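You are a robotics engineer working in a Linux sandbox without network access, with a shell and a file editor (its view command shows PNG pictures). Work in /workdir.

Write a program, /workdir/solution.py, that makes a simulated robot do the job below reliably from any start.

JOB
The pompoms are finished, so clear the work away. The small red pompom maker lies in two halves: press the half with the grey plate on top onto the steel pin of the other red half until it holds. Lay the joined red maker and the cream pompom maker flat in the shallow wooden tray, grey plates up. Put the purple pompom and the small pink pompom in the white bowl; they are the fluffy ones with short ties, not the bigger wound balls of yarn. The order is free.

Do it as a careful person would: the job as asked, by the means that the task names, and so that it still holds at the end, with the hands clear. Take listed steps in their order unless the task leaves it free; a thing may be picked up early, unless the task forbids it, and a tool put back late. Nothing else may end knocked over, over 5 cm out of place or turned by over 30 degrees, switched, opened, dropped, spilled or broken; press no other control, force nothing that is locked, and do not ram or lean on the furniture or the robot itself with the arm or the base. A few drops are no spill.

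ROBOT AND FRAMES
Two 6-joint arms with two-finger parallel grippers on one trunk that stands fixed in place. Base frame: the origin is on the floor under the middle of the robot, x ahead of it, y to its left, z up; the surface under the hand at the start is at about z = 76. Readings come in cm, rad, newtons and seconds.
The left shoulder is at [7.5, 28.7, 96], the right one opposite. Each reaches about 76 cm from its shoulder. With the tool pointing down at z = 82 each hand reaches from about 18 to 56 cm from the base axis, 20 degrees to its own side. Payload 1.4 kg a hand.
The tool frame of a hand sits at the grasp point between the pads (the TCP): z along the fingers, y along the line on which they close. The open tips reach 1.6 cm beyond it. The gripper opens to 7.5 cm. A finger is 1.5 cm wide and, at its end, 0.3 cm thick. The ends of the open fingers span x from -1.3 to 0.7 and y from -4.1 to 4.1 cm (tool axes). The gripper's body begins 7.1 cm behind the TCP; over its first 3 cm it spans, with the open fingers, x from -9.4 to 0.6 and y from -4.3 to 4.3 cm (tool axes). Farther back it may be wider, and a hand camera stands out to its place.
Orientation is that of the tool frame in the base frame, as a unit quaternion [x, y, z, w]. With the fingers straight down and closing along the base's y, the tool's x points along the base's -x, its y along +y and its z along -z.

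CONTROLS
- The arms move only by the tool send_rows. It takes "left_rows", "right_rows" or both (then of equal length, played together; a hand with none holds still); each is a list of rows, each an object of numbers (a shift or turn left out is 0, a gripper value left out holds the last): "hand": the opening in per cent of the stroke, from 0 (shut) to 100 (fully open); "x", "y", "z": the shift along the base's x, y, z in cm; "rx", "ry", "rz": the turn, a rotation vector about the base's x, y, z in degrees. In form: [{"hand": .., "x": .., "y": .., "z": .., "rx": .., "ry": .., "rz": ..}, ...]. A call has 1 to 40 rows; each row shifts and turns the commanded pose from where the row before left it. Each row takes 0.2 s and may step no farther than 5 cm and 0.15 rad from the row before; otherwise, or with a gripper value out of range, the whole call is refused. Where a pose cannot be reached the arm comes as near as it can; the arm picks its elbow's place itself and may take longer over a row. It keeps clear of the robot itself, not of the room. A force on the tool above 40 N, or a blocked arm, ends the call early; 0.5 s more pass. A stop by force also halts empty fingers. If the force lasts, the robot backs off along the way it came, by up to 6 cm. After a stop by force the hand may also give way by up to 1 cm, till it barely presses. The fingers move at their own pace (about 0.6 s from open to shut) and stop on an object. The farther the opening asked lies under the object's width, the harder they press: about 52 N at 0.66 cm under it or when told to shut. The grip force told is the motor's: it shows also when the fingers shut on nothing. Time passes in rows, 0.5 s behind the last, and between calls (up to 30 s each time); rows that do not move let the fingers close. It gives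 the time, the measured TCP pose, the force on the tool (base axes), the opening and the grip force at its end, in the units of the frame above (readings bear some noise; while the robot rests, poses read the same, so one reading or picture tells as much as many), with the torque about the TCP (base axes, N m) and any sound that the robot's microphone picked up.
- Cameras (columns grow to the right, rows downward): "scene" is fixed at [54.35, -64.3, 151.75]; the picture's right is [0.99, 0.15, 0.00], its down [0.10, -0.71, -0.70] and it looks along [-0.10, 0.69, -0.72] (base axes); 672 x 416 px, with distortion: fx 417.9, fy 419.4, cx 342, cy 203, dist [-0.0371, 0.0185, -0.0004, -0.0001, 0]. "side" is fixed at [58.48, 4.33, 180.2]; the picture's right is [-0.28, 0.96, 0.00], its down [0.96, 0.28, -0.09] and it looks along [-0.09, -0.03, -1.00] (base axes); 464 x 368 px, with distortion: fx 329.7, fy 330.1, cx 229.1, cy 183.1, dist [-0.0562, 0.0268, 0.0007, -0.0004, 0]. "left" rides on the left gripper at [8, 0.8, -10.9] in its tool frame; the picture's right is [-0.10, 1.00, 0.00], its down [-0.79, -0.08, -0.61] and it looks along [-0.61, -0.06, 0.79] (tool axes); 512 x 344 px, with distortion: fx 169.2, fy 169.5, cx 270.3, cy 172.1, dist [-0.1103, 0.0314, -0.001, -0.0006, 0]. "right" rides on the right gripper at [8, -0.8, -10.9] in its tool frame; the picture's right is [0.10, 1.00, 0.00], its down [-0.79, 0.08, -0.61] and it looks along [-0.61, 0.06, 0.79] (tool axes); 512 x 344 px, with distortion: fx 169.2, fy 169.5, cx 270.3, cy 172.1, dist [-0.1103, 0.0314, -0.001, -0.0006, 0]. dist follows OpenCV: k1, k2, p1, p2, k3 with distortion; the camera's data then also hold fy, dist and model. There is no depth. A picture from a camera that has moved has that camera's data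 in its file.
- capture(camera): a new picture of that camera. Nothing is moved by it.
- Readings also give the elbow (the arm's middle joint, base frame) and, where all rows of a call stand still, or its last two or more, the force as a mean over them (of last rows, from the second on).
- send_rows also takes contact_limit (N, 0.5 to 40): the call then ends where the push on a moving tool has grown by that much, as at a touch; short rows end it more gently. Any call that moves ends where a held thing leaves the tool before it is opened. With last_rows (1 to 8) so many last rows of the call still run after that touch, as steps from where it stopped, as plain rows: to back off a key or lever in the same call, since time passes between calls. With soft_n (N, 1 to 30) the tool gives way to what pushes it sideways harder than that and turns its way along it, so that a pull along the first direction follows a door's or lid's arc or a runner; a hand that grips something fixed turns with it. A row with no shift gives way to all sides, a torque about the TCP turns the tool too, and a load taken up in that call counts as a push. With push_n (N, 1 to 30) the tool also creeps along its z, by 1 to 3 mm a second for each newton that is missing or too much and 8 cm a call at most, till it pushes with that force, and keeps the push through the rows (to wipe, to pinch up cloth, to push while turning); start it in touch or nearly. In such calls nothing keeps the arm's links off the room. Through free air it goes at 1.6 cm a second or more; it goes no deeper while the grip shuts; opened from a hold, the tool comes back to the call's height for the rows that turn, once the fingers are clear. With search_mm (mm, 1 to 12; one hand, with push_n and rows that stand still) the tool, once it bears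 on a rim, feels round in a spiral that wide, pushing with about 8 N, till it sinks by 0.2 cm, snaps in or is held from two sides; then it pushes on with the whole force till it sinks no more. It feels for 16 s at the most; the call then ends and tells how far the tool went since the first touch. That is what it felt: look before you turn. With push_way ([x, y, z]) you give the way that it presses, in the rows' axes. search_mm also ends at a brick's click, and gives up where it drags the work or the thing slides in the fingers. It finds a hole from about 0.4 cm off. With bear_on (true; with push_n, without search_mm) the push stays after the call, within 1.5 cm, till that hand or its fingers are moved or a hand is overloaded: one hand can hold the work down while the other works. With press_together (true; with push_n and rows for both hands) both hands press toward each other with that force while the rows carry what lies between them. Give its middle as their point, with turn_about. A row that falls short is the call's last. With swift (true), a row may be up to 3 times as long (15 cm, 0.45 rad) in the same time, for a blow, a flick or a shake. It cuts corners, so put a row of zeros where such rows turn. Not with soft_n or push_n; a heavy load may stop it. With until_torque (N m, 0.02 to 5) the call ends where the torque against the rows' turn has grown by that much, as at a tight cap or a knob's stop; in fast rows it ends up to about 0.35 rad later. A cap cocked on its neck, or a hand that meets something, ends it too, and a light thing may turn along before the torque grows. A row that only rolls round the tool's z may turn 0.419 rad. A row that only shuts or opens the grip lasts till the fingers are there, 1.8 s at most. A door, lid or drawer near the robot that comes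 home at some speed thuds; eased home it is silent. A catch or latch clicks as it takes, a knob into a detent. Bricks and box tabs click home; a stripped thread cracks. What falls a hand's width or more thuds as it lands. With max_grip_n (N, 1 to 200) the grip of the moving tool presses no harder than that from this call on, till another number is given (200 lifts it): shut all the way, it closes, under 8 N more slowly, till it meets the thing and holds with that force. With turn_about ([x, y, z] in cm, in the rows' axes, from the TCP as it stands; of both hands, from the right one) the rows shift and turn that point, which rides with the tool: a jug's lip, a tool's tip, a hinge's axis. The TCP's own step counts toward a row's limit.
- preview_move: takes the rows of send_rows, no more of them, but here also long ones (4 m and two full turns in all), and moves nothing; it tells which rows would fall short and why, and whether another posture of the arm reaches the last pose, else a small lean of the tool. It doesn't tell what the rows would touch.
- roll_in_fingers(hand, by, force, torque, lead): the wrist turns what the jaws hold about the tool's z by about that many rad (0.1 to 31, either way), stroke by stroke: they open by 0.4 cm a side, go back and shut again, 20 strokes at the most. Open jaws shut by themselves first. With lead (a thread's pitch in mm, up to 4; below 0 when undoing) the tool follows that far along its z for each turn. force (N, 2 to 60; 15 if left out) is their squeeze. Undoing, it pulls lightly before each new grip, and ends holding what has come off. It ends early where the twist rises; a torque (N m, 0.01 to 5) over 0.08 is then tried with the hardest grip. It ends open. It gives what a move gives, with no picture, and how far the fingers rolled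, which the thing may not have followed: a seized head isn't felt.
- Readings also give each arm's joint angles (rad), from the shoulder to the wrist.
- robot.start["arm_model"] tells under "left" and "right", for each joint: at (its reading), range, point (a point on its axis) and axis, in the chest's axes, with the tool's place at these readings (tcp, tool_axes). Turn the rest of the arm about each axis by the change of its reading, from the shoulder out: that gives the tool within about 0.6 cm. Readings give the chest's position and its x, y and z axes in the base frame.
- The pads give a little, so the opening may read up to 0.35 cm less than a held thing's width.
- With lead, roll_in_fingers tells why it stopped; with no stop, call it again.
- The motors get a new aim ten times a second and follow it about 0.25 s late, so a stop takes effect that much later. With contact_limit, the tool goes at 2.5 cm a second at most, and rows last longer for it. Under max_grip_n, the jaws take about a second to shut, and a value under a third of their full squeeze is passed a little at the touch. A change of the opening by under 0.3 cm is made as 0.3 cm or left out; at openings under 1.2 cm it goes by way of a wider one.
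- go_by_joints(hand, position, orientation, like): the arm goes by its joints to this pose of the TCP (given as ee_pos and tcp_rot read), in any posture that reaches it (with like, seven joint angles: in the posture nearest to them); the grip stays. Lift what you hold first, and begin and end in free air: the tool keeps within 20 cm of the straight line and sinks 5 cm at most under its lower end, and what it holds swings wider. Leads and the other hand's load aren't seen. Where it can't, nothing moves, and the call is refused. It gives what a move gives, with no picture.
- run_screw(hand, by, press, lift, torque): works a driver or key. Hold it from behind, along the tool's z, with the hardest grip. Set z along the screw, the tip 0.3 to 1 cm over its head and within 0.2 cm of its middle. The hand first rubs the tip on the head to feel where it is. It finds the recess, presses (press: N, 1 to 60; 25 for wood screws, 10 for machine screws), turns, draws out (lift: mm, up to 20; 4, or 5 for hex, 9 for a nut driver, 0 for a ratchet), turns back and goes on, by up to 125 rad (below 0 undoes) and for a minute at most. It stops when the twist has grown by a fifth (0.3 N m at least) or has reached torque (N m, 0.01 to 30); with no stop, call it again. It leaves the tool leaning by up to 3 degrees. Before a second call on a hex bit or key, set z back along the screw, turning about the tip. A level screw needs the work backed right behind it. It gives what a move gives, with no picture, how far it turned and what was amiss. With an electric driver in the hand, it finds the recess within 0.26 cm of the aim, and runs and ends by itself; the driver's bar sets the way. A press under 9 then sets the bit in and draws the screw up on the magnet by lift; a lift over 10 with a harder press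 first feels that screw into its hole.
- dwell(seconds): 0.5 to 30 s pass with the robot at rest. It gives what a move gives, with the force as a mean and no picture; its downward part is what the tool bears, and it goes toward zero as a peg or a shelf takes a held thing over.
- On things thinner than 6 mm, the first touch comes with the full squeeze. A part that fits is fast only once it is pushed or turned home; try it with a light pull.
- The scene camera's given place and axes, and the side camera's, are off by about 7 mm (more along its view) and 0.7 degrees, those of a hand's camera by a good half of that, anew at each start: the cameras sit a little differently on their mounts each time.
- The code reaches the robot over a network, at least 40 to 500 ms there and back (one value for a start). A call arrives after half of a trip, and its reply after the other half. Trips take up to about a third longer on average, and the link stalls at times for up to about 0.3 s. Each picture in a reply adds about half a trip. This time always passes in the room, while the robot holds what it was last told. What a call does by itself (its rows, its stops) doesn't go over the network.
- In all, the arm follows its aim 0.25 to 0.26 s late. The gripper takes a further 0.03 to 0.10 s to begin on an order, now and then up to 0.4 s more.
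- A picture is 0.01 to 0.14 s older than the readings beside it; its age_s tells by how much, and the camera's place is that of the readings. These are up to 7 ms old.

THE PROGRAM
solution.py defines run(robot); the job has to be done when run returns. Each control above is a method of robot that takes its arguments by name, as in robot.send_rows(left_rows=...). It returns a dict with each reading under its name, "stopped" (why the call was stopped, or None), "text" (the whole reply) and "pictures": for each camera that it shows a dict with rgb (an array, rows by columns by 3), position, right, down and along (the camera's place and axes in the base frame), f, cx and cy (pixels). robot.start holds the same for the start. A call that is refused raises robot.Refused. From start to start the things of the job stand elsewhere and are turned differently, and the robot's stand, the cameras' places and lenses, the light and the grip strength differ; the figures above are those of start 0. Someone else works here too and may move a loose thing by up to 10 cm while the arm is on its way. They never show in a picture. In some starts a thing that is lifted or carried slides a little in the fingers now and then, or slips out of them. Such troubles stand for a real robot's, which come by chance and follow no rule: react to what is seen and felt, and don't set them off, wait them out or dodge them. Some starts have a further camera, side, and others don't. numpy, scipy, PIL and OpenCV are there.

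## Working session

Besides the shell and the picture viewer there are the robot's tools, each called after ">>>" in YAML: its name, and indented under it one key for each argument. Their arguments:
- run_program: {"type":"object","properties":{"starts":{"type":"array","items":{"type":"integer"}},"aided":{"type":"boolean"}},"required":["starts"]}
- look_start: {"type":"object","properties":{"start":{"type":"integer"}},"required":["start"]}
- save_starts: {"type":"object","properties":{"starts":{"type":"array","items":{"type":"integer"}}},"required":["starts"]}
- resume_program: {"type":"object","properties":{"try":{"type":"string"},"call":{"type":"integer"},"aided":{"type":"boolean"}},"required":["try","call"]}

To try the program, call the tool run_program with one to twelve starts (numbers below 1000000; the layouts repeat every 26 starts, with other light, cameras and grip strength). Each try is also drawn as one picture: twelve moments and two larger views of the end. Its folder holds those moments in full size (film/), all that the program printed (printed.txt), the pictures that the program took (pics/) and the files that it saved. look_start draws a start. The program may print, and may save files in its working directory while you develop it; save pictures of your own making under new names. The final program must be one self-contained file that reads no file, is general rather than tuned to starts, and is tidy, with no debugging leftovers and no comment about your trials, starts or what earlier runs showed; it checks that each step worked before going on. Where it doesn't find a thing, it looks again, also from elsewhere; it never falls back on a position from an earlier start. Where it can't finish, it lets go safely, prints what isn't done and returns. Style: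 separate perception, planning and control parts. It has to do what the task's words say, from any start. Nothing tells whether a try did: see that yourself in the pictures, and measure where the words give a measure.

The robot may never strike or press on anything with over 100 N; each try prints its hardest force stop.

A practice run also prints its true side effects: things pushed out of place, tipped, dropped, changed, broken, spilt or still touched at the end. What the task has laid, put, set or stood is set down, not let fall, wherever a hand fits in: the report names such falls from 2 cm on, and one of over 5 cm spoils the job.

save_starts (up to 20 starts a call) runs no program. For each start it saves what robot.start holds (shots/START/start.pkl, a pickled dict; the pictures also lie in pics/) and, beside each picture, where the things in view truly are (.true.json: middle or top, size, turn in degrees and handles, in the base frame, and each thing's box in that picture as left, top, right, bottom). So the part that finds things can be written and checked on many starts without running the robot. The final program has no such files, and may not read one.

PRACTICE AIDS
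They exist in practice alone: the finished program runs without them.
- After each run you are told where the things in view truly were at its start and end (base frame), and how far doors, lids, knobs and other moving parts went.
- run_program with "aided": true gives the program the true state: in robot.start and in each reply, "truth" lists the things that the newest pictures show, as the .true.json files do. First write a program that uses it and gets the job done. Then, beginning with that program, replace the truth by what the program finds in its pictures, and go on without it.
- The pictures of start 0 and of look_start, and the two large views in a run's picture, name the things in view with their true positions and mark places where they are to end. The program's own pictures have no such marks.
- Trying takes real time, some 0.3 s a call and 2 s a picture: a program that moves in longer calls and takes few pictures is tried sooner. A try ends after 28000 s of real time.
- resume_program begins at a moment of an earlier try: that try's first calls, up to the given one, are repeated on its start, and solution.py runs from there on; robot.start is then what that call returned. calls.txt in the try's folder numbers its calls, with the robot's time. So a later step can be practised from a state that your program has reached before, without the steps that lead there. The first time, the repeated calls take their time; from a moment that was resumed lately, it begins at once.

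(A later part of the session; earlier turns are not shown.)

```bash
cd /workdir; ls; ls src dev runs; wc -l src/*; cat src/a_geometry.py src/b_shapes.py
```

```text
dev
pics
runs
shots
solution.py
src
start0
truth.py
v
dev:
base.py
build.sh
cam.py
e1.py
e2.py
e3.py
e4.py
e5.py
eng0.py
fing.py
lib.py
mont.py
shape.pkl
shape.py
t1.py
t2.py
t3.py
zoom.py

runs:
003_start1
004_start1
005_start1
006_start1
006_start3
007_start3

src:
a_geometry.py
b_shapes.py
c_perception.py
   86 src/a_geometry.py
  162 src/b_shapes.py
  326 src/c_perception.py
  574 total
"""Clear the pompom work away: join the red maker, lay both makers in the tray, put both pompoms in the bowl.

The parts are geometry, shapes, perception, planning, control and the job itself. Lengths are in cm, angles in rad.
"""
import itertools
from dataclasses import dataclass, field

import cv2
import numpy as np
from scipy.spatial.transform import Rotation

TABLE_Z = 76.0
UP = np.array([0.0, 0.0, 1.0])
SIDES = ("right", "left")


# ======================================================================================================== geometry

def rotation(vector):
    return cv2.Rodrigues(np.asarray(vector, float))[0]


def rotation_vector(matrix):
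    return Rotation.from_matrix(matrix).as_rotvec()


def wrap(angle, period=2 * np.pi):
    return (angle + period / 2) % period - period / 2


def length(vector):
    return np.linalg.norm(vector, axis=-1)


def heading(vector):
    return np.arctan2(vector[..., 1], vector[..., 0])


def along(angle):
    return np.array([np.cos(angle), np.sin(angle), 0.0])


def uprighting(normal):
    """The least rotation that turns the normal straight up."""
    axis = np.cross(normal, UP)
    return rotation(axis * np.arctan2(length(axis), normal[2]) / (length(axis) + 1e-12))


@dataclass(frozen=True)
class Pose:
    rot: np.ndarray
    pos: np.ndarray

    @staticmethod
    def flat(x, y, z, yaw=0.0):
        return Pose(rotation(yaw * UP), np.array([x, y, z], float))

    def __call__(self, points):
        return np.asarray(points, float) @ self.rot.T + self.pos

    def __matmul__(self, other):
        return Pose(self.rot @ other.rot, self(other.pos))

    def inverse(self):
        return Pose(self.rot.T, -self.rot.T @ self.pos)

    def shifted(self, step):
        return Pose(self.rot, self.pos + step)

    def turned(self, matrix, about=None):
        about = self.pos if about is None else about
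        return Pose(matrix @ self.rot, about + matrix @ (self.pos - about))

    @property
    def normal(self):
        return self.rot[:, 2]

    @property
    def yaw(self):
        return heading(self.rot[:, 0])

    @property
    def tilt(self):
        return np.arccos(np.clip(self.rot[2, 2], -1, 1))


# ========================================================================================================== shapes
# A thing's outline is that of a few convex pieces. Its frame stands on the table under its middle, x along its length.

MARK = -1

# How the picture's channels (brightness, red minus green, blue minus green) drop across an edge, from inside out.
RED_EDGE = (0, 7, 0)
GREY_EDGE = (0, -6, 6)
GREY_ON_RED = (0, -8, 4)
CREAM_EDGE = (0, -20, 3)
GREY_ON_CREAM = (0, 0, 14)
DARK_EDGE = (-7, 0, 0)
BRIGHT_EDGE = (7, 0, 0)
NOT_RED_EDGE = (0, -7, 0)


@dataclass(frozen=True)
class Piece:
    """Pieces of one layer merge and hide those of lower layers; a mark hides nothing and is hidden by nothing."""
    points: np.ndarray
    layer: int
    edge: tuple
    edge_on_lower: tuple = None

    def moved(self, pose):
        return Piece(pose(self.points), self.layer, self.edge, self.edge_on_lower)


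def circle(radius, z, x=0.0, y=0.0, count=24):
    angles = np.arange(count) * 2 * np.pi / count
    return np.c_[x + radius * np.cos(angles), y + radius * np.sin(angles), np.full(count, z)]


def lathe(profile, x=0.0, count=24):
    return np.vstack([circle(radius, z, x, 0.0, count) for radius, z in profile])


def prism(corners, *heights):
    return np.array([[x, y, z] for x, y in corners for z in heights], float)


def rectangle(half_x, half_y):
    return [(half_x, half_y), (-half_x, half_y), (-half_x, -half_y), (half_x, -half_y)]


def both_ends(points):
    return [points, points * [-1, -1, 1]]


def ball(radius, centre_z):
    rings = [(radius * np.cos(a), centre_z + radius * np.sin(a)) for a in np.linspace(-1.5, 1.5, 15)]
    return lathe(rings, count=32)


@dataclass(frozen=True)
class MakerSize:
    ring: float
    hinge: float
    disc: float
    bar: float
    hole: float
    hole_at: float


RED_SIZE = MakerSize(ring=2.28, hinge=3.25, disc=1.68, bar=0.54, hole=0.24, hole_at=1.19)
CREAM_SIZE = MakerSize(ring=3.0, hinge=4.25, disc=2.42, bar=0.56, hole=0.36, hole_at=1.72)
HALF_HEIGHT = 1.6
JOINED_LIFT = 1.7
PIN_TOP = 2.6


def arch_solids(size):
    """The coloured parts of a half that lies on its plate."""
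    ring, hinge = size.ring, size.hinge
    solids = [lathe([(ring, 0.79), (ring, 1.3), (ring - 0.1, 1.44), (ring - 0.35, 1.55), (ring - 0.7, 1.6)], count=64)]
    solids += both_ends(prism([(ring - 0.3, -0.3), (ring - 0.3, 0.3), (hinge, -0.3), (hinge, 0.3)], 0.24, 1.46))
    solids += both_ends(lathe([(0.49, 0.22), (0.49, 1.5)], hinge))
    tab = [(hinge + 0.35, 0.35), (hinge + 0.35, 0.5), (hinge + 1.03, 0.65), (hinge + 1.03, 0.79)]
    return solids + both_ends(prism(tab, 0.32, 1.46))


def lower_half(size, edge):
    return [Piece(solid, 0, edge) for solid in arch_solids(size)]


def upper_half(size, edge, plate_on_arch, lift=0.0):
    bar = [(size.bar, 0.0), (size.bar, 0.29)]
    plate = [lathe([(size.disc, 0.04), (size.disc, 0.08)], count=48),
             np.vstack([lathe(bar, size.hinge), lathe(bar, -size.hinge)])]
    hole_angles = [side * np.pi / 2 + step * 0.694 for side in (1, -1) for step in (-1, 0, 1)]
    pieces = lower_half(size, edge) + [Piece(solid, 1, GREY_EDGE, plate_on_arch) for solid in plate]
    pieces += [Piece(circle(size.hole, 0.04, *size.hole_at * along(a)[:2]), MARK, DARK_EDGE) for a in hole_angles]
    pieces += [Piece(rivet, MARK, BRIGHT_EDGE) for rivet in both_ends(circle(0.19, -0.03, size.hinge))]
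    mirror = Pose(np.diag([1.0, 1.0, -1.0]), (HALF_HEIGHT + lift) * UP)
    return [piece.moved(mirror) for piece in pieces]


def pin_half():
    marks = [circle(0.87, 1.39, count=32)] + both_ends(circle(0.19, 1.48, RED_SIZE.hinge))
    return lower_half(RED_SIZE, RED_EDGE) + [Piece(mark, MARK, NOT_RED_EDGE) for mark in marks]


def whole_maker(size, edge, plate_on_arch):
    return lower_half(size, edge) + upper_half(size, edge, plate_on_arch, JOINED_LIFT)


@dataclass(frozen=True, eq=False)
class Kind:
    """A sort of thing: how it looks, where its colour shows, and how big it is."""
    name: str
    form: str
    pieces: list
    colour: str
    swatch: np.ndarray
    radius: float
    height: float
    half_length: float = 0.0
    grip_height: float = 0.0


TRAY_OUTER, TRAY_INNER, TRAY_FLOOR = np.array([13.0, 8.5]), np.array([12.2, 7.7]), 0.3
BOWL_OUTSIDE = [(3.0, 0.0), (4.6, 1.0), (6.1, 2.7), (7.1, 4.8), (7.5, 6.8)]
BOWL_INSIDE = [(0.0, 0.8), (2.7, 0.8), (4.4, 1.5), (5.7, 2.9), (6.7, 4.9), (7.1, 6.8)]

PIN_HALF = Kind("red half with the pin", "maker", pin_half(), "red", circle(1.55, 1.5),
                radius=2.28, height=PIN_TOP, half_length=4.4, grip_height=1.0)
PLATE_HALF = Kind("red half with the grey plate", "maker", upper_half(RED_SIZE, RED_EDGE, GREY_ON_RED), "grey",
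                  circle(0.6, 1.6), radius=2.28, height=1.6, half_length=4.4, grip_height=0.6)
RED_MAKER = Kind("red maker", "maker", whole_maker(RED_SIZE, RED_EDGE, GREY_ON_RED), "grey", circle(0.6, 3.3),
                 radius=2.28, height=3.3, half_length=4.4, grip_height=1.0)
CREAM_MAKER = Kind("cream maker", "maker", whole_maker(CREAM_SIZE, CREAM_EDGE, GREY_ON_CREAM), "grey", circle(1.0, 3.3),
                   radius=3.0, height=3.3, half_length=5.4, grip_height=1.0)
PURPLE_POMPOM = Kind("purple pompom", "pompom", [Piece(ball(3.15, 2.6), 0, (0, 0, 7))], "purple", circle(1.5, 2.6),
                     radius=3.15, height=5.7, grip_height=2.6)
PINK_POMPOM = Kind("pink pompom", "pompom", [Piece(ball(2.25, 2.0), 0, (0, 4, 4))], "pink", circle(1.0, 2.0),
                   radius=2.25, height=4.2, grip_height=2.0)
BOWL = Kind("white bowl", "bowl", [Piece(lathe(BOWL_OUTSIDE, count=48), 0, (1, -5, 5)),
                                   Piece(circle(7.5, 6.8, count=48), MARK, (4, -3, 3))],
            "grey", circle(4.0, 6.8), radius=7.5, height=6.8)
TRAY = Kind("wooden tray", "tray", [Piece(prism(rectangle(*TRAY_OUTER), 3.0), MARK, (6, 0, 0)),
                                    Piece(prism(rectangle(*TRAY_INNER), 3.0), MARK, (-6, 0, 0))],
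            "pale", circle(5.0, 1.5), radius=8.5, height=3.0, half_length=13.0)

# The hand, in its tool frame. A finger's sections are (z, least x, thickness); its straight edge lies at FINGER_EDGE.
FULL_OPENING = 7.5
FINGER_EDGE = 0.6
FINGER_SECTIONS = [(1.6, -0.4, 0.3), (0.0, -1.7, 0.8), (-2.0, -4.0, 1.5), (-4.0, -7.0, 2.3), (-5.5, -9.4, 2.6)]
CAMERA_BOX = np.array([8.7, 0.0, -12.0])


def finger_solids(opening, sections=FINGER_SECTIONS):
    solids = []
    for side, pair in itertools.product((1, -1), zip(sections, sections[1:])):
        solids.append(np.array([[x, side * (opening / 2 + y), z] for z, least, thickness in pair
                                for x in (least, FINGER_EDGE) for y in (0.0, thickness)]))
    return solids


def hand_solids(opening):
    return finger_solids(opening) + [prism([(-9.4, -5.0), (-9.4, 5.0), (0.8, -5.0), (0.8, 5.0)], -5.2, -10.0)]
```

```bash
cd /workdir; cat src/c_perception.py
```

```text
# ====================================================================================================== perception

class View:
    """A picture with its camera. Colours are taken relative to the table's wood, which removes any colour cast."""

    def __init__(self, picture, tool=None, opening=FULL_OPENING, mount_error=(0.0, 0.0, 0.0)):
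        left, _, right = np.linalg.svd(np.array([picture[axis] for axis in ("right", "down", "along")], float).T)
        self.camera = Pose(left @ right, np.array(picture["position"], float))
        self.lens = np.array([[picture["f"], 0, picture["cx"]], [0, picture.get("fy", picture["f"]), picture["cy"]],
                              [0, 0, 1.0]])
        self.distortion = np.array(picture.get("dist", np.zeros(5)), float)
        self.rgb = picture["rgb"]
        self.size = np.array(self.rgb.shape[1::-1])
        self.tool = tool
        self.free = np.ones(self.rgb.shape[:2], np.uint8)
        if tool is not None:
            self.camera = self.camera.shifted(tool.rot @ mount_error)
            for solid in hand_solids(opening):
                cv2.fillConvexPoly(self.free, cv2.convexHull(self.project(tool(solid)).round().astype(np.int32)), 0)
            self.free = cv2.erode(self.free, np.ones((3, 3), np.uint8))
        relative = (self.rgb / self._wood_colour()).astype(np.float32)
        red, green, blue = cv2.split(relative)
        self.channels = np.dstack([relative.mean(axis=2), red - green, blue - green])

    def _wood_colour(self):
        pixels = np.mgrid[2:self.size[0]:5, 2:self.size[1]:5].reshape(2, -1).T
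        colours = self.rgb[pixels[:, 1], pixels[:, 0]] + 1.0
        places = self.on_plane(pixels, TABLE_Z)
        wood = ((self.rays(pixels)[:, 2] < 0) & (np.abs(places[:, :2] - [55, 0]) < [30, 50]).all(axis=1)
                & (self.free[pixels[:, 1], pixels[:, 0]] > 0) & (colours[:, 0] > 1.1 * colours[:, 2])
                & (colours.max(axis=1) < 245))
        colours = colours[wood] if wood.sum() > 50 else colours
        brightness = colours.mean(axis=1, keepdims=True)
        return np.median(colours / brightness, axis=0) * np.median(brightness)

    def project(self, points):
        local = (np.asarray(points, float) - self.camera.pos) @ self.camera.rot
        x, y = np.moveaxis(local[..., :2] / np.maximum(local[..., 2:], 1e-3), -1, 0).clip(-4, 4)
        k1, k2, p1, p2, k3 = self.distortion
        r2 = x * x + y * y
        gain = 1 + r2 * (k1 + r2 * (k2 + r2 * k3))
        bent = np.stack([x * gain + 2 * p1 * x * y + p2 * (r2 + 2 * x * x),
                         y * gain + 2 * p2 * x * y + p1 * (r2 + 2 * y * y)], axis=-1)
        return bent * np.diag(self.lens)[:2] + self.lens[:2, 2]

    def rays(self, pixels):
        pixels = np.asarray(pixels, float)
        flat = cv2.undistortPointsIter(pixels.reshape(-1, 1, 2), self.lens, self.distortion, None, None, (3, 30, 1e-9))
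        return (np.c_[flat[:, 0], np.ones(len(flat))] @ self.camera.rot.T).reshape(pixels.shape[:-1] + (3,))

    def on_plane(self, pixels, z):
        rays = self.rays(pixels)
        return self.camera.pos + rays * ((z - self.camera.pos[2]) / (rays[..., 2:] - 1e-9))

    def scale(self, point):
        """Pixels to the centimetre at this point."""
        return self.lens[0, 0] / max((point - self.camera.pos) @ self.camera.normal, 1.0)

    def shows(self, pixels):
        inside = ((pixels > 2) & (pixels < self.size - 3)).all(axis=-1)
        index = np.where(inside[..., None], pixels, 0).round().astype(int)
        return inside & (self.free[index[..., 1], index[..., 0]] > 0)

    def sample(self, pixels):
        grid = np.atleast_3d(pixels if pixels.ndim == 3 else pixels[None]).astype(np.float32)
        values = cv2.remap(self.channels, grid, None, cv2.INTER_CUBIC, borderMode=cv2.BORDER_REPLICATE)
        return values.reshape(pixels.shape[:-1] + (3,))


def ramp(value, zero, one):
    return np.clip((value - zero) / (one - zero), 0, 1)


def colour_share(channels, colour):
    """How clearly these channel values have the colour, from 0 to 1."""
    brightness = channels[..., 0]
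    red, blue = np.moveaxis(channels[..., 1:] / (np.abs(brightness[..., None]) + 0.15), -1, 0)
    if colour == "red":
        return ramp(red, 0.1, 0.3) * ramp(blue, -0.14, -0.06) * ramp(blue - 0.3 * red, 0.12, 0.04)
    if colour == "pink":
        return ramp(red, 0.15, 0.3) * ramp(blue - 0.3 * red, 0.06, 0.16) * ramp(blue, 0.9, 0.7)
    if colour == "purple":
        return ramp(blue - red, 0.4, 0.7) * ramp(red, -0.12, -0.02)
    if colour == "grey":
        return ramp(blue - red, 0.05, 0.17) * ramp(red, 0.02, -0.04) * ramp(blue, 0.5, 0.35)
    if colour == "pale":
        return ramp(brightness, 0.6, 0.9) * ramp(np.abs(red), 0.3, 0.2)
    return ramp(np.hypot(red, blue), 0.12, 0.07)


class Hull:
    """The outline of one convex piece in a picture."""

    def __init__(self, view, points):
        pixels = view.project(points)
        corners = cv2.convexHull(pixels.astype(np.float32), returnPoints=False).ravel()
        steps = np.roll(pixels[corners], -1, axis=0) - pixels[corners]
        self.corners = points[corners]
        self.lengths = length(steps) + 1e-9
        self.normals = steps[:, ::-1] * [1, -1] / self.lengths[:, None]
        self.offsets = (self.normals * pixels[corners]).sum(axis=1)

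    def distance(self, pixels):
        return (pixels @ self.normals.T - self.offsets).max(axis=1)

    def samples(self, spacing):
        ends = np.r_[0, np.cumsum(self.lengths)]
        count = int(np.clip(ends[-1] / spacing, 4, 300))
        places = (np.arange(count) + 0.5) * ends[-1] / count
        side = np.searchsorted(ends, places) - 1
        share = ((places - ends[side]) / self.lengths[side])[:, None]
        return self.corners[side] * (1 - share) + np.roll(self.corners, -1, axis=0)[side] * share, self.normals[side]


@dataclass
class Outline:
    """Points on the visible edges of a thing, with their outward normals in the picture and their kind of edge."""
    points: np.ndarray
    pixels: np.ndarray
    normals: np.ndarray
    edges: np.ndarray
    seen_share: float


def trace(view, pieces, pose, hidden_by=(), spacing=1.5):
    hulls = [Hull(view, pose(piece.points)) for piece in pieces]
    gap = min(1.5, 0.15 * view.scale(pose.pos))
    parts = []
    for piece, hull in zip(pieces, hulls):
        points, normals = hull.samples(spacing)
        pixels = view.project(points)
        edges = np.tile(np.array(piece.edge, float), (len(points), 1))
        keep, lower = np.ones(len(points), bool), np.full(len(points), np.inf)
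        for other, other_hull in zip(pieces, hulls):
            if other is piece or MARK in (piece.layer, other.layer):
                continue
            if other.layer >= piece.layer:
                keep &= other_hull.distance(pixels) > (gap / 2 if other.layer == piece.layer else 1.3 * gap)
            else:
                lower = np.minimum(lower, other_hull.distance(pixels))
        if piece.edge_on_lower:
            edges[lower < 0] = piece.edge_on_lower
        keep &= np.abs(lower) > gap
        parts.append((points[keep], pixels[keep], normals[keep], edges[keep]))
    points, pixels, normals, edges = (np.vstack(column) for column in zip(*parts))
    seen = view.shows(pixels)
    for hull in hidden_by:
        seen &= hull.distance(pixels) > 2.5
    return Outline(points[seen], pixels[seen], normals[seen], edges[seen], seen.mean() if len(seen) else 0.0)


def find_edges(view, outline, reach):
    """For each outline point, how far along its normal the best edge lies (pixels) and how clear it is (0 to 1)."""
    steps = np.arange(-reach - 1.5, reach + 1.51, 0.5)
    values = view.sample(outline.pixels[:, None] + steps[:, None] * outline.normals[:, None])
    profile = np.einsum("nsc,nc->ns", values, outline.edges)
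    drop, steps = profile[:, :-2] - profile[:, 2:], steps[1:-1]
    best = 2 + np.argmax((drop * np.exp(-0.5 * (steps / reach) ** 2))[:, 2:-2], axis=1)
    around = np.take_along_axis(drop, best[:, None] + np.arange(-2, 3), axis=1)
    weights = np.maximum(around - 0.35 * around[:, 2:3], 0) + 1e-9
    return steps[best] + weights @ np.linspace(-1, 1, 5) / weights.sum(axis=1), around[:, 2].clip(0, 1)


@dataclass
class Match:
    pose: Pose
    score: float
    seen_share: float


def fit_outline(view, pieces, pose, prior, reaches, hidden_by=()):
    """Move the pose till the outline lies on the picture's edges. prior(pose) gives further errors, in deviations."""
    for reach in reaches:
        outline = trace(view, pieces, pose, hidden_by)
        if len(outline.points) < 12:
            return Match(pose, 0.0, 0.0)
        offsets, clarity = find_edges(view, outline, reach)
        targets = outline.pixels + offsets[:, None] * outline.normals
        local = pose.inverse()(outline.points)
        deviation = max(0.3, reach / 4)

        def errors(step, base):
            moved = base.turned(rotation(step[:3])).shifted(step[3:])
            return np.r_[((view.project(moved(local)) - targets) * outline.normals).sum(axis=1), prior(moved)]

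        for _ in range(3):
            now = errors(np.zeros(6), pose)
            slopes = np.array([(errors(1e-4 * axis, pose) - now) / 1e-4 for axis in np.eye(6)]).T
            weights = np.ones(len(now))
            weights[:len(local)] = clarity / (1 + (now[:len(local)] / (1.5 * deviation)) ** 2) / (4 * deviation ** 2)
            step = -np.linalg.solve(slopes.T @ (weights[:, None] * slopes) + 1e-3 * np.eye(6), slopes.T @ (weights * now))
            pose = pose.turned(rotation(step[:3])).shifted(step[3:])
    outline = trace(view, pieces, pose, hidden_by)
    if len(outline.points) < 12:
        return Match(pose, 0.0, 0.0)
    offsets, clarity = find_edges(view, outline, 2.0)
    slack = max(0.8, 0.12 * view.scale(pose.pos))
    return Match(pose, float(np.mean(clarity * np.exp(-0.5 * (offsets / slack) ** 2))), outline.seen_share)


def align_roughly(view, kind, pose, span, yaws, hidden_by=()):
    """Try shifts of up to span (cm) at each yaw, and give the pose whose outline has the most contrast."""
    middle = pose.pos + kind.height / 2 * UP
    scale = view.scale(middle)
    step = max(1.0, 0.17 * scale)
    count = int(min(span * scale / step, 9)) + 1
    shifts = step * np.mgrid[-count:count + 1, -count:count + 1].reshape(2, -1).T
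    best_contrast, best = -np.inf, pose
    for yaw in yaws:
        turned = Pose.flat(*pose.pos, yaw)
        outline = trace(view, kind.pieces, turned, hidden_by, spacing=2 * step)
        if len(outline.points) < 8:
            continue
        pixels = outline.pixels + shifts[:, None]
        across = view.sample(pixels - step * outline.normals) - view.sample(pixels + step * outline.normals)
        contrast = np.einsum("snc,nc->sn", across, outline.edges).clip(-0.5, 2.0).mean(axis=1)
        if contrast.max() > best_contrast:
            place = view.on_plane(view.project(middle) + shifts[contrast.argmax()], middle[2])
            best_contrast, best = contrast.max(), turned.shifted(place - middle)
    return best


def resting_prior(view, start):
    """A thing rests on the table, as far as the camera's place is known. A hand's camera errs about the fingertips."""
    if view.tool is None:
        return lambda pose: np.r_[pose.normal[:2] / 0.005, (pose.pos[2] - start.pos[2]) / 0.2,
                                  wrap(pose.yaw - start.yaw) / 0.5]
    foot = np.r_[view.tool.pos[:2], start.pos[2]]
    return lambda pose: np.r_[pose.normal[:2] / 0.05, pose.normal @ (pose.pos - foot) / 0.5,
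                              wrap(pose.yaw - start.yaw) / 0.5]


@dataclass
class Sighting:
    """A thing found in a picture: pose is upright on the table, raw is as the camera's given place has it."""
    kind: Kind
    pose: Pose
    raw: Pose
    score: float


def match_resting(view, kind, guess, span, yaws, hidden_by=()):
    start = align_roughly(view, kind, guess, span, yaws, hidden_by)
    wide = np.clip(0.55 * view.scale(start.pos), 2.5, 8.0)
    reaches = (wide, 0.75 * wide + 0.5, 0.4 * wide + 1.2, 2.0, 2.0)
    match = fit_outline(view, kind.pieces, start, resting_prior(view, start), reaches, hidden_by)
    raw = match.pose
    swatch = view.project(raw(kind.swatch))
    swatch = swatch[view.shows(swatch)]
    colour = colour_share(view.sample(swatch), kind.colour).mean() if len(swatch) else 0.5
    level = raw if view.tool is None else raw.turned(uprighting(raw.normal), view.tool.pos)
    plausible = ramp(raw.tilt, 0.3, 0.18) * ramp(abs(level.pos[2] - guess.pos[2]), 2.5, 1.5)
    score = match.score * ramp(colour, 0.15, 0.55) * ramp(match.seen_share, 0.15, 0.4) * plausible
    return Sighting(kind, Pose.flat(*level.pos, level.yaw), raw, float(score))


class TopView:
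    """A picture laid out flat, at some height over the part of the table that the arms can reach."""
    STEP = 0.3
    GRID = np.moveaxis(np.mgrid[12:84:STEP, -62:62:STEP], 0, -1)

    def __init__(self, view, height):
        self.points = np.dstack([self.GRID, np.full(self.GRID.shape[:2], TABLE_Z + height)])
        pixels = view.project(self.points)
        sight = self.points - view.camera.pos
        fine_enough = length(sight) < view.lens[0, 0] / 2.2
        self.seen = (view.shows(pixels) & (sight @ view.camera.normal > 1) & fine_enough).astype(np.float32)
        self.channels = view.sample(pixels)

    def mean_in_ring(self, values, inner, outer):
        half = int(outer / self.STEP) + 1
        distance = self.STEP * length(np.moveaxis(np.mgrid[-half:half + 1, -half:half + 1], 0, -1))
        kernel = ((distance >= inner) & (distance <= outer)).astype(np.float32)
        total = cv2.filter2D((values * self.seen).astype(np.float32), -1, kernel, borderType=cv2.BORDER_CONSTANT)
        seen = cv2.filter2D(self.seen, -1, kernel, borderType=cv2.BORDER_CONSTANT)
        return total / np.maximum(seen, 0.6 * kernel.sum())

    def peaks(self, response, least, apart, count):
        response, found = response.copy(), []
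        while len(found) < count and response.max() > least:
            found.append(np.unravel_index(response.argmax(), response.shape))
            response[length(self.GRID - self.GRID[found[-1]]) < apart] = 0
        return found


def blob_guesses(view, kind):
    """Places where a patch of the thing's colour and about its size stands out."""
    colour = "red" if kind in (PLATE_HALF, RED_MAKER) else kind.colour
    top = TopView(view, kind.height / 3 if colour == "red" else kind.swatch[0, 2])
    share = colour_share(top.channels, colour)
    response = top.mean_in_ring(share, 0, kind.radius) - top.mean_in_ring(share, kind.radius + 1.0, kind.radius + 2.5)
    return [Pose.flat(*top.GRID[peak], TABLE_Z) for peak in top.peaks(response, 0.12, kind.radius + 2.0, 5)]


def tray_guesses(view):
    """Poses at which the brightness drops outward along all four sides of the tray's rim."""
    top = TopView(view, TRAY.height)
    brightness = cv2.GaussianBlur(np.log(np.abs(top.channels[..., 0]) + 0.15), (0, 0), 1.2)
    slope = np.dstack(np.gradient(brightness)) * cv2.erode(top.seen, np.ones((5, 5)))[..., None]
    yaws, responses = np.arange(0, np.pi, np.radians(3)), []
    half = int(length(TRAY_OUTER) / top.STEP) + 2
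    for yaw in yaws:
        corners = Pose.flat(0, 0, 0, yaw)(prism(rectangle(*TRAY_OUTER), 0.0))[:, :2]
        sides = []
        for a, b in zip(corners, np.roll(corners, -1, axis=0)):
            kernel = np.zeros((2 * half + 1, 2 * half + 1), np.float32)
            cv2.line(kernel, *(tuple(int(v) for v in (half + end[::-1] / top.STEP).round()) for end in (a, b)), 1.0)
            inward = -(a + b) / length(a + b)
            rise = (slope @ inward / 0.04).clip(0, 1).astype(np.float32)
            sides.append(cv2.filter2D(rise, -1, kernel / kernel.sum(), borderType=cv2.BORDER_CONSTANT))
        responses.append(np.mean(sides, axis=0) - 0.25 * np.std(sides, axis=0))
    best = np.argmax(responses, axis=0)
    return [Pose.flat(*top.GRID[peak], TABLE_Z, yaws[best[peak]])
            for peak in top.peaks(np.max(responses, axis=0), 0.35, 4.0, 3)]


def search(view, kind, hidden_by=()):
    """All that may be this kind of thing in the picture, the best first."""
    if kind is TRAY:
        found = [match_resting(view, kind, guess, 1.0, [guess.yaw], hidden_by) for guess in tray_guesses(view)]
    else:
        yaws = np.arange(0, np.pi, np.pi / 15) if kind.form == "maker" else [0.0]
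        found = [match_resting(view, kind, guess, 1.5, yaws, hidden_by) for guess in blob_guesses(view, kind)]
    return sorted(found, key=lambda sighting: -sighting.score)
```

```bash
cd /workdir; cat dev/base.py dev/build.sh dev/mont.py dev/t3.py truth.py; cat dev/e4.py
```

```text
import numpy as np, cv2, pickle, time
from scipy.spatial.transform import Rotation as Rot

def unit(v):
    v=np.asarray(v,float); return v/np.linalg.norm(v)

def tool_rot(azim, lean=0.0, roll=0.0):
    """fingers lean outward by lean toward azim; roll about tool z"""
    down=np.diag([-1.,1.,-1.])
    return Rot.from_euler('z',azim).as_matrix()@Rot.from_euler('y',-lean).as_matrix()@down@Rot.from_euler('z',roll).as_matrix()

class Kin:
    def __init__(s,start,side):
        m=start['arm_model'][side]
        A=np.array(start['chest axes']).T; c=np.array(start['chest position'])
        s.idx=[0,1,3,4,5,6]
        s.q0=np.array(m['at'])[s.idx]; s.rng=np.array(m['range'])[s.idx]
        s.pt=(np.array(m['point'])[s.idx])@A.T+c
        s.ax=np.array([unit(a) for a in np.array(m['axis'])[s.idx]])@A.T
        s.tcp=A@np.array(m['tcp'])+c
        s.R=Rot.from_matrix(A@np.array(m['tool_axes']).T).as_matrix()
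    def fk(s,q,jac=False):
        R=np.eye(3); t=np.zeros(3); P=[];W=[]
        for p,a,d in zip(s.pt,s.ax,q-s.q0):
            P.append(R@p+t); W.append(R@a)
            Rj=cv2.Rodrigues(a*d)[0]
            t=t+R@(p-Rj@p); R=R@Rj
        pos=R@s.tcp+t
        if not jac: return pos,R@s.R
        P=np.array(P);W=np.array(W)
        return pos,R@s.R,np.vstack([np.cross(W,pos-P).T,W.T]),P
    def ik(s,pos,R,q=None):
        q=s.q0.copy() if q is None else q.copy()
        for i in range(60):
            p,Rc,J,_=s.fk(q,True)
            e=np.r_[pos-p,20*cv2.Rodrigues(R@Rc.T)[0].ravel()]
            if np.linalg.norm(e)<0.01: return q,0.0
            J[3:]*=20
            dq=np.linalg.solve(J.T@J+0.5*np.eye(6),J.T@e)
            dq*=min(1,0.4/np.abs(dq).max())
            q=np.clip(q+dq,s.rng[:,0],s.rng[:,1])
        return q,np.linalg.norm(e)

class Arm:
    def __init__(s,robot,side):
        s.robot=robot; s.side=side; s.r=robot.start; s.kin=Kin(robot.start,side)
        s.cp,s.cR=s.pose()
    def pose(s):
        return np.array(s.r[s.side+'_ee_pos']),Rot.from_quat(s.r[s.side+'_tcp_rot']).as_matrix()
    def q(s): return np.array(s.r[s.side+'_joint angles'])[s.kin.idx]
    def send(s,rows,**kw):
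        s.r=s.robot.send_rows(**{s.side+'_rows':rows},**kw)
        return s.r
    def rows(s,p,R,hand=None,step=4.0,turn=0.14,hold=0):
        d=np.asarray(p,float)-s.cp; w=Rot.from_matrix(R@s.cR.T).as_rotvec()
        n=int(max(1,np.ceil(np.linalg.norm(d)/step),np.ceil(np.linalg.norm(w)/turn)))
        row=dict(zip(['x','y','z','rx','ry','rz'],map(float,np.r_[d/n,np.degrees(w)/n])))
        if hand is not None: row['hand']=hand
        return [dict(row) for _ in range(n)]+[{'x':0.0} for _ in range(hold)]
    def go(s,p,R=None,hand=None,step=4.0,turn=0.14,hold=0,**kw):
        R=s.cR if R is None else R
        rows=s.rows(p,R,hand,step,turn,hold)
        for i in range(0,len(rows),40): s.send(rows[i:i+40],**kw)
        s.cp,s.cR=np.array(p,float),R
        mp,mR=s.pose()
        print(s.side,'cmd',s.cp.round(2),'err',(mp-s.cp).round(2),np.degrees(Rot.from_matrix(mR@R.T).as_rotvec()).round(2),'F',s.r[s.side+'_contact_force'],'w',s.r[s.side+'_grip_width'],'stop',s.r['stopped'],'t',s.r['time_s'],list(s.r.get('pictures',{})))
        return s.r

def parse(L):
    o={}
    for t in L:
        n=t['name']
        if n=='pompom maker' and t['size'][0]<8: o['pin']=t
        elif n=='pompom maker half' and t['size'][0]<8: o['half']=t
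        elif n=='pompom maker half' and t['size'][0]<10.5: o['cream']=t
        elif n=='wooden tray' and 'centre' in t: o['tray']=t
        elif n=='bowl': o['bowl']=t
        elif n=='pompom':
            c=np.array(t['corners'])
            o['purple' if np.linalg.norm(c[0]-c[2])>5.6 else 'pink']=t
    return o
#!/bin/bash
# build.sh [experiment files]
cd /workdir
cat src/[a-e]_*.py > dev/lib.py
if [ $# -gt 0 ]; then cat dev/lib.py "$@" > solution.py; else cat src/[a-z]_*.py > solution.py; fi
import cv2,sys,numpy as np,pickle
def mont(ims,cols,out,labels=None):
    h=max(i.shape[0] for i in ims); w=max(i.shape[1] for i in ims)
    rows=(len(ims)+cols-1)//cols
    M=np.zeros((rows*h,cols*w,3),np.uint8)
    for k,i in enumerate(ims):
        i=i.copy()
        if i.ndim==2: i=cv2.cvtColor(i,cv2.COLOR_GRAY2BGR)
        if labels: cv2.putText(i,str(labels[k]),(3,16),0,0.55,(0,255,255),2)
        M[k//cols*h:k//cols*h+i.shape[0],k%cols*w:k%cols*w+i.shape[1]]=i
    cv2.imwrite(out,M)
import sys,pickle,time,collections; sys.path.insert(0,'/workdir/dev'); sys.path.insert(0,'/workdir')
from lib import *; import truth; from base import parse
cv2.setNumThreads(1)
K=dict(pin=PIN_HALF,half=PLATE_HALF,cream=CREAM_MAKER,purple=PURPLE_POMPOM,pink=PINK_POMPOM,bowl=BOWL,tray=TRAY)
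def one(s):
    st=pickle.load(open(f'/workdir/shots/{s}/start.pkl','rb')); o=parse(truth.things(s)); out=[]
    if 'cream' not in o: o['cream']=dict(centre=list(np.array(o['half']['centre'])+[16,18,0]),yaw=90)
    for cam in ('scene','side'):
        if cam not in st['pictures']: continue
        v=View(st['pictures'][cam])
        for k in keys:
            t0=time.time(); F=search(v,K[k]); c=np.array(o[k].get('centre',o[k].get('top')))[:2]
            good=[f for f in F if length(f.pose.pos[:2]-c)<5]; bad=[f for f in F if length(f.pose.pos[:2]-c)>=5]
            g=good[0] if good else None
            out.append((s,cam,k,g.score if g else 0,length(g.pose.pos[:2]-c) if g else np.nan,np.degrees(wrap(g.pose.yaw-np.radians(o[k]['yaw']),np.pi)) if g and K[k].form in('maker','tray') else 0,bad[0].score if bad else 0,bad[0].pose.pos[:2].round() if bad else None,time.time()-t0))
    return out
keys=sys.argv[2].split(',') if len(sys.argv)>2 else list(K)
if __name__=='__main__':
    from multiprocessing import Pool
    R=sum(Pool(2).map(one,eval(sys.argv[1])),[])
    for k in keys:
        r=[x for x in R if x[2]==k]; P=lambda i:np.nanpercentile(np.abs([x[i] for x in r]),[0,10,50,90,100]).round(2)
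        print(k,'score',P(3),'err',P(4),'yaw',P(5),'false',P(6),'t',P(8)[2])
        for x in r:
            if x[3]<x[6]+0.12 or x[3]<0.3 or abs(x[5])>15: print('    ',x[0],x[1],round(x[3],2),round(x[4],1),round(x[5]),round(x[6],2),x[7])
import json,pickle,glob,numpy as np
def things(s):
    out={}
    L=[]
    for f in glob.glob(f'/workdir/shots/{s}/pics/*.true.json'):
        for t in json.load(open(f))['things']:
            t=dict(t); t.pop('box',None)
            if t not in L: L.append(t)
    return L
def parse(L):
    o={}
    for t in L:
        n=t['name']
        if n=='pompom maker' and t['size'][0]<8: o['pin']=t
        elif n=='pompom maker': o['creamlow']=t
        elif n=='pompom maker half' and t['size'][0]<8: o['half']=t
        elif n=='pompom maker half': o['cream']=t
        elif n=='wooden tray' and 'centre' in t: o['tray']=t
        elif n=='bowl': o['bowl']=t
        elif n=='pompom':
            c=np.array(t['corners']); 
            o['purple' if np.linalg.norm(c[0]-c[2])>5.6 or t['top_z']-t['centre'][2]>2.6 else 'pink']=t
    return o
if __name__=='__main__':
    names=set()
    for s in range(40):
        L=things(s); o=parse(L)
        names|={t['name'] for t in L}
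        print(s,' '.join(f"{k}:{o[k].get('centre',o[k].get('top'))}{o[k].get('yaw','')}" if k in o else k+':-' for k in ['pin','half','cream','tray','bowl','purple','pink']))
    print(names)

def run(robot):
    import io,contextlib
    o=parse(robot.start['truth'])
    a=Arm(robot,'right'); log=[]
    def snap(tag,cam='right'):
        r=robot.capture(camera=cam); log.append((tag,r['pictures'][cam],a.r,r['truth'])); pickle.dump(log,open('log.pkl','wb')); return parse(r['truth'])
    def settle(p,n=10,tol=0.05):
        for i in range(n):
            e=p-a.pose()[0]
            if np.abs(e[:2]).max()<tol and abs(e[2])<0.2: break
            a.go(a.cp+0.7*e)
        return i,(p-a.pose()[0]).round(2)
    quiet=lambda:contextlib.redirect_stdout(io.StringIO())
    pin=np.array(o['pin']['centre']); half=np.array(o['half']['centre'])
    R=tool_rot(np.pi/2)
    with quiet():
        a.go(half+[0,0,12],R); a.go(half+[0,0,3.0],R); snap('pre')
        settle(half+[0,0,2.0],tol=0.15)
        a.go([a.cp[0],a.cp[1],76.8],step=0.5)
        zg=a.pose()[0][2]
        a.go(a.cp+[0,0,0.5])
        a.send([{'hand':0}]); snap('grip'); zg=a.pose()[0][2]
        a.go(a.cp+[0,0,8]); t=snap('lift')
        off=np.array(t['half']['centre'])-a.pose()[0]
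        a.go(pin-off+[0,0,7]); snap('high')
        a.go(pin-off+[0,0,4.0]); 
    want=np.random.default_rng(int(time.time())).normal(size=2); want=np.r_[want/np.linalg.norm(want)*OFFSET,3.2]
    for k in range(3):
        t=snap('hover'); 
        if 'half' not in t: t=snap('hover','side')
        e=pin+want-np.array(t['half']['centre'])
        with quiet(): s=settle(a.pose()[0]+e)
        print('e',e.round(2),s)
    t=snap('hover'); print('OFF',(np.array(t['half']['centre'])-pin).round(2),'tilt',t['half']['tilt'],'z',a.pose()[0][2]-zg)
    p0=a.pose()[0]
    r=a.send([{'x':0.0}]*3,push_n=25,search_mm=4)
    print([l for l in r['text'].split('\n') if not l.startswith(('left','chest','right_j','right_el'))], (a.pose()[0]-p0).round(2))
    t=snap('pressed'); print('after',t.get('half',{}).get('centre'),t.get('pin',{}).get('centre'),pin)
    r=a.send([{'z':1.0}]*5); t=snap('pulled');  print('pulled',t.get('half',{}).get('centre'),t.get('pin',{}).get('centre'),(a.pose()[0]-p0).round(2))
OFFSET=0.15
```

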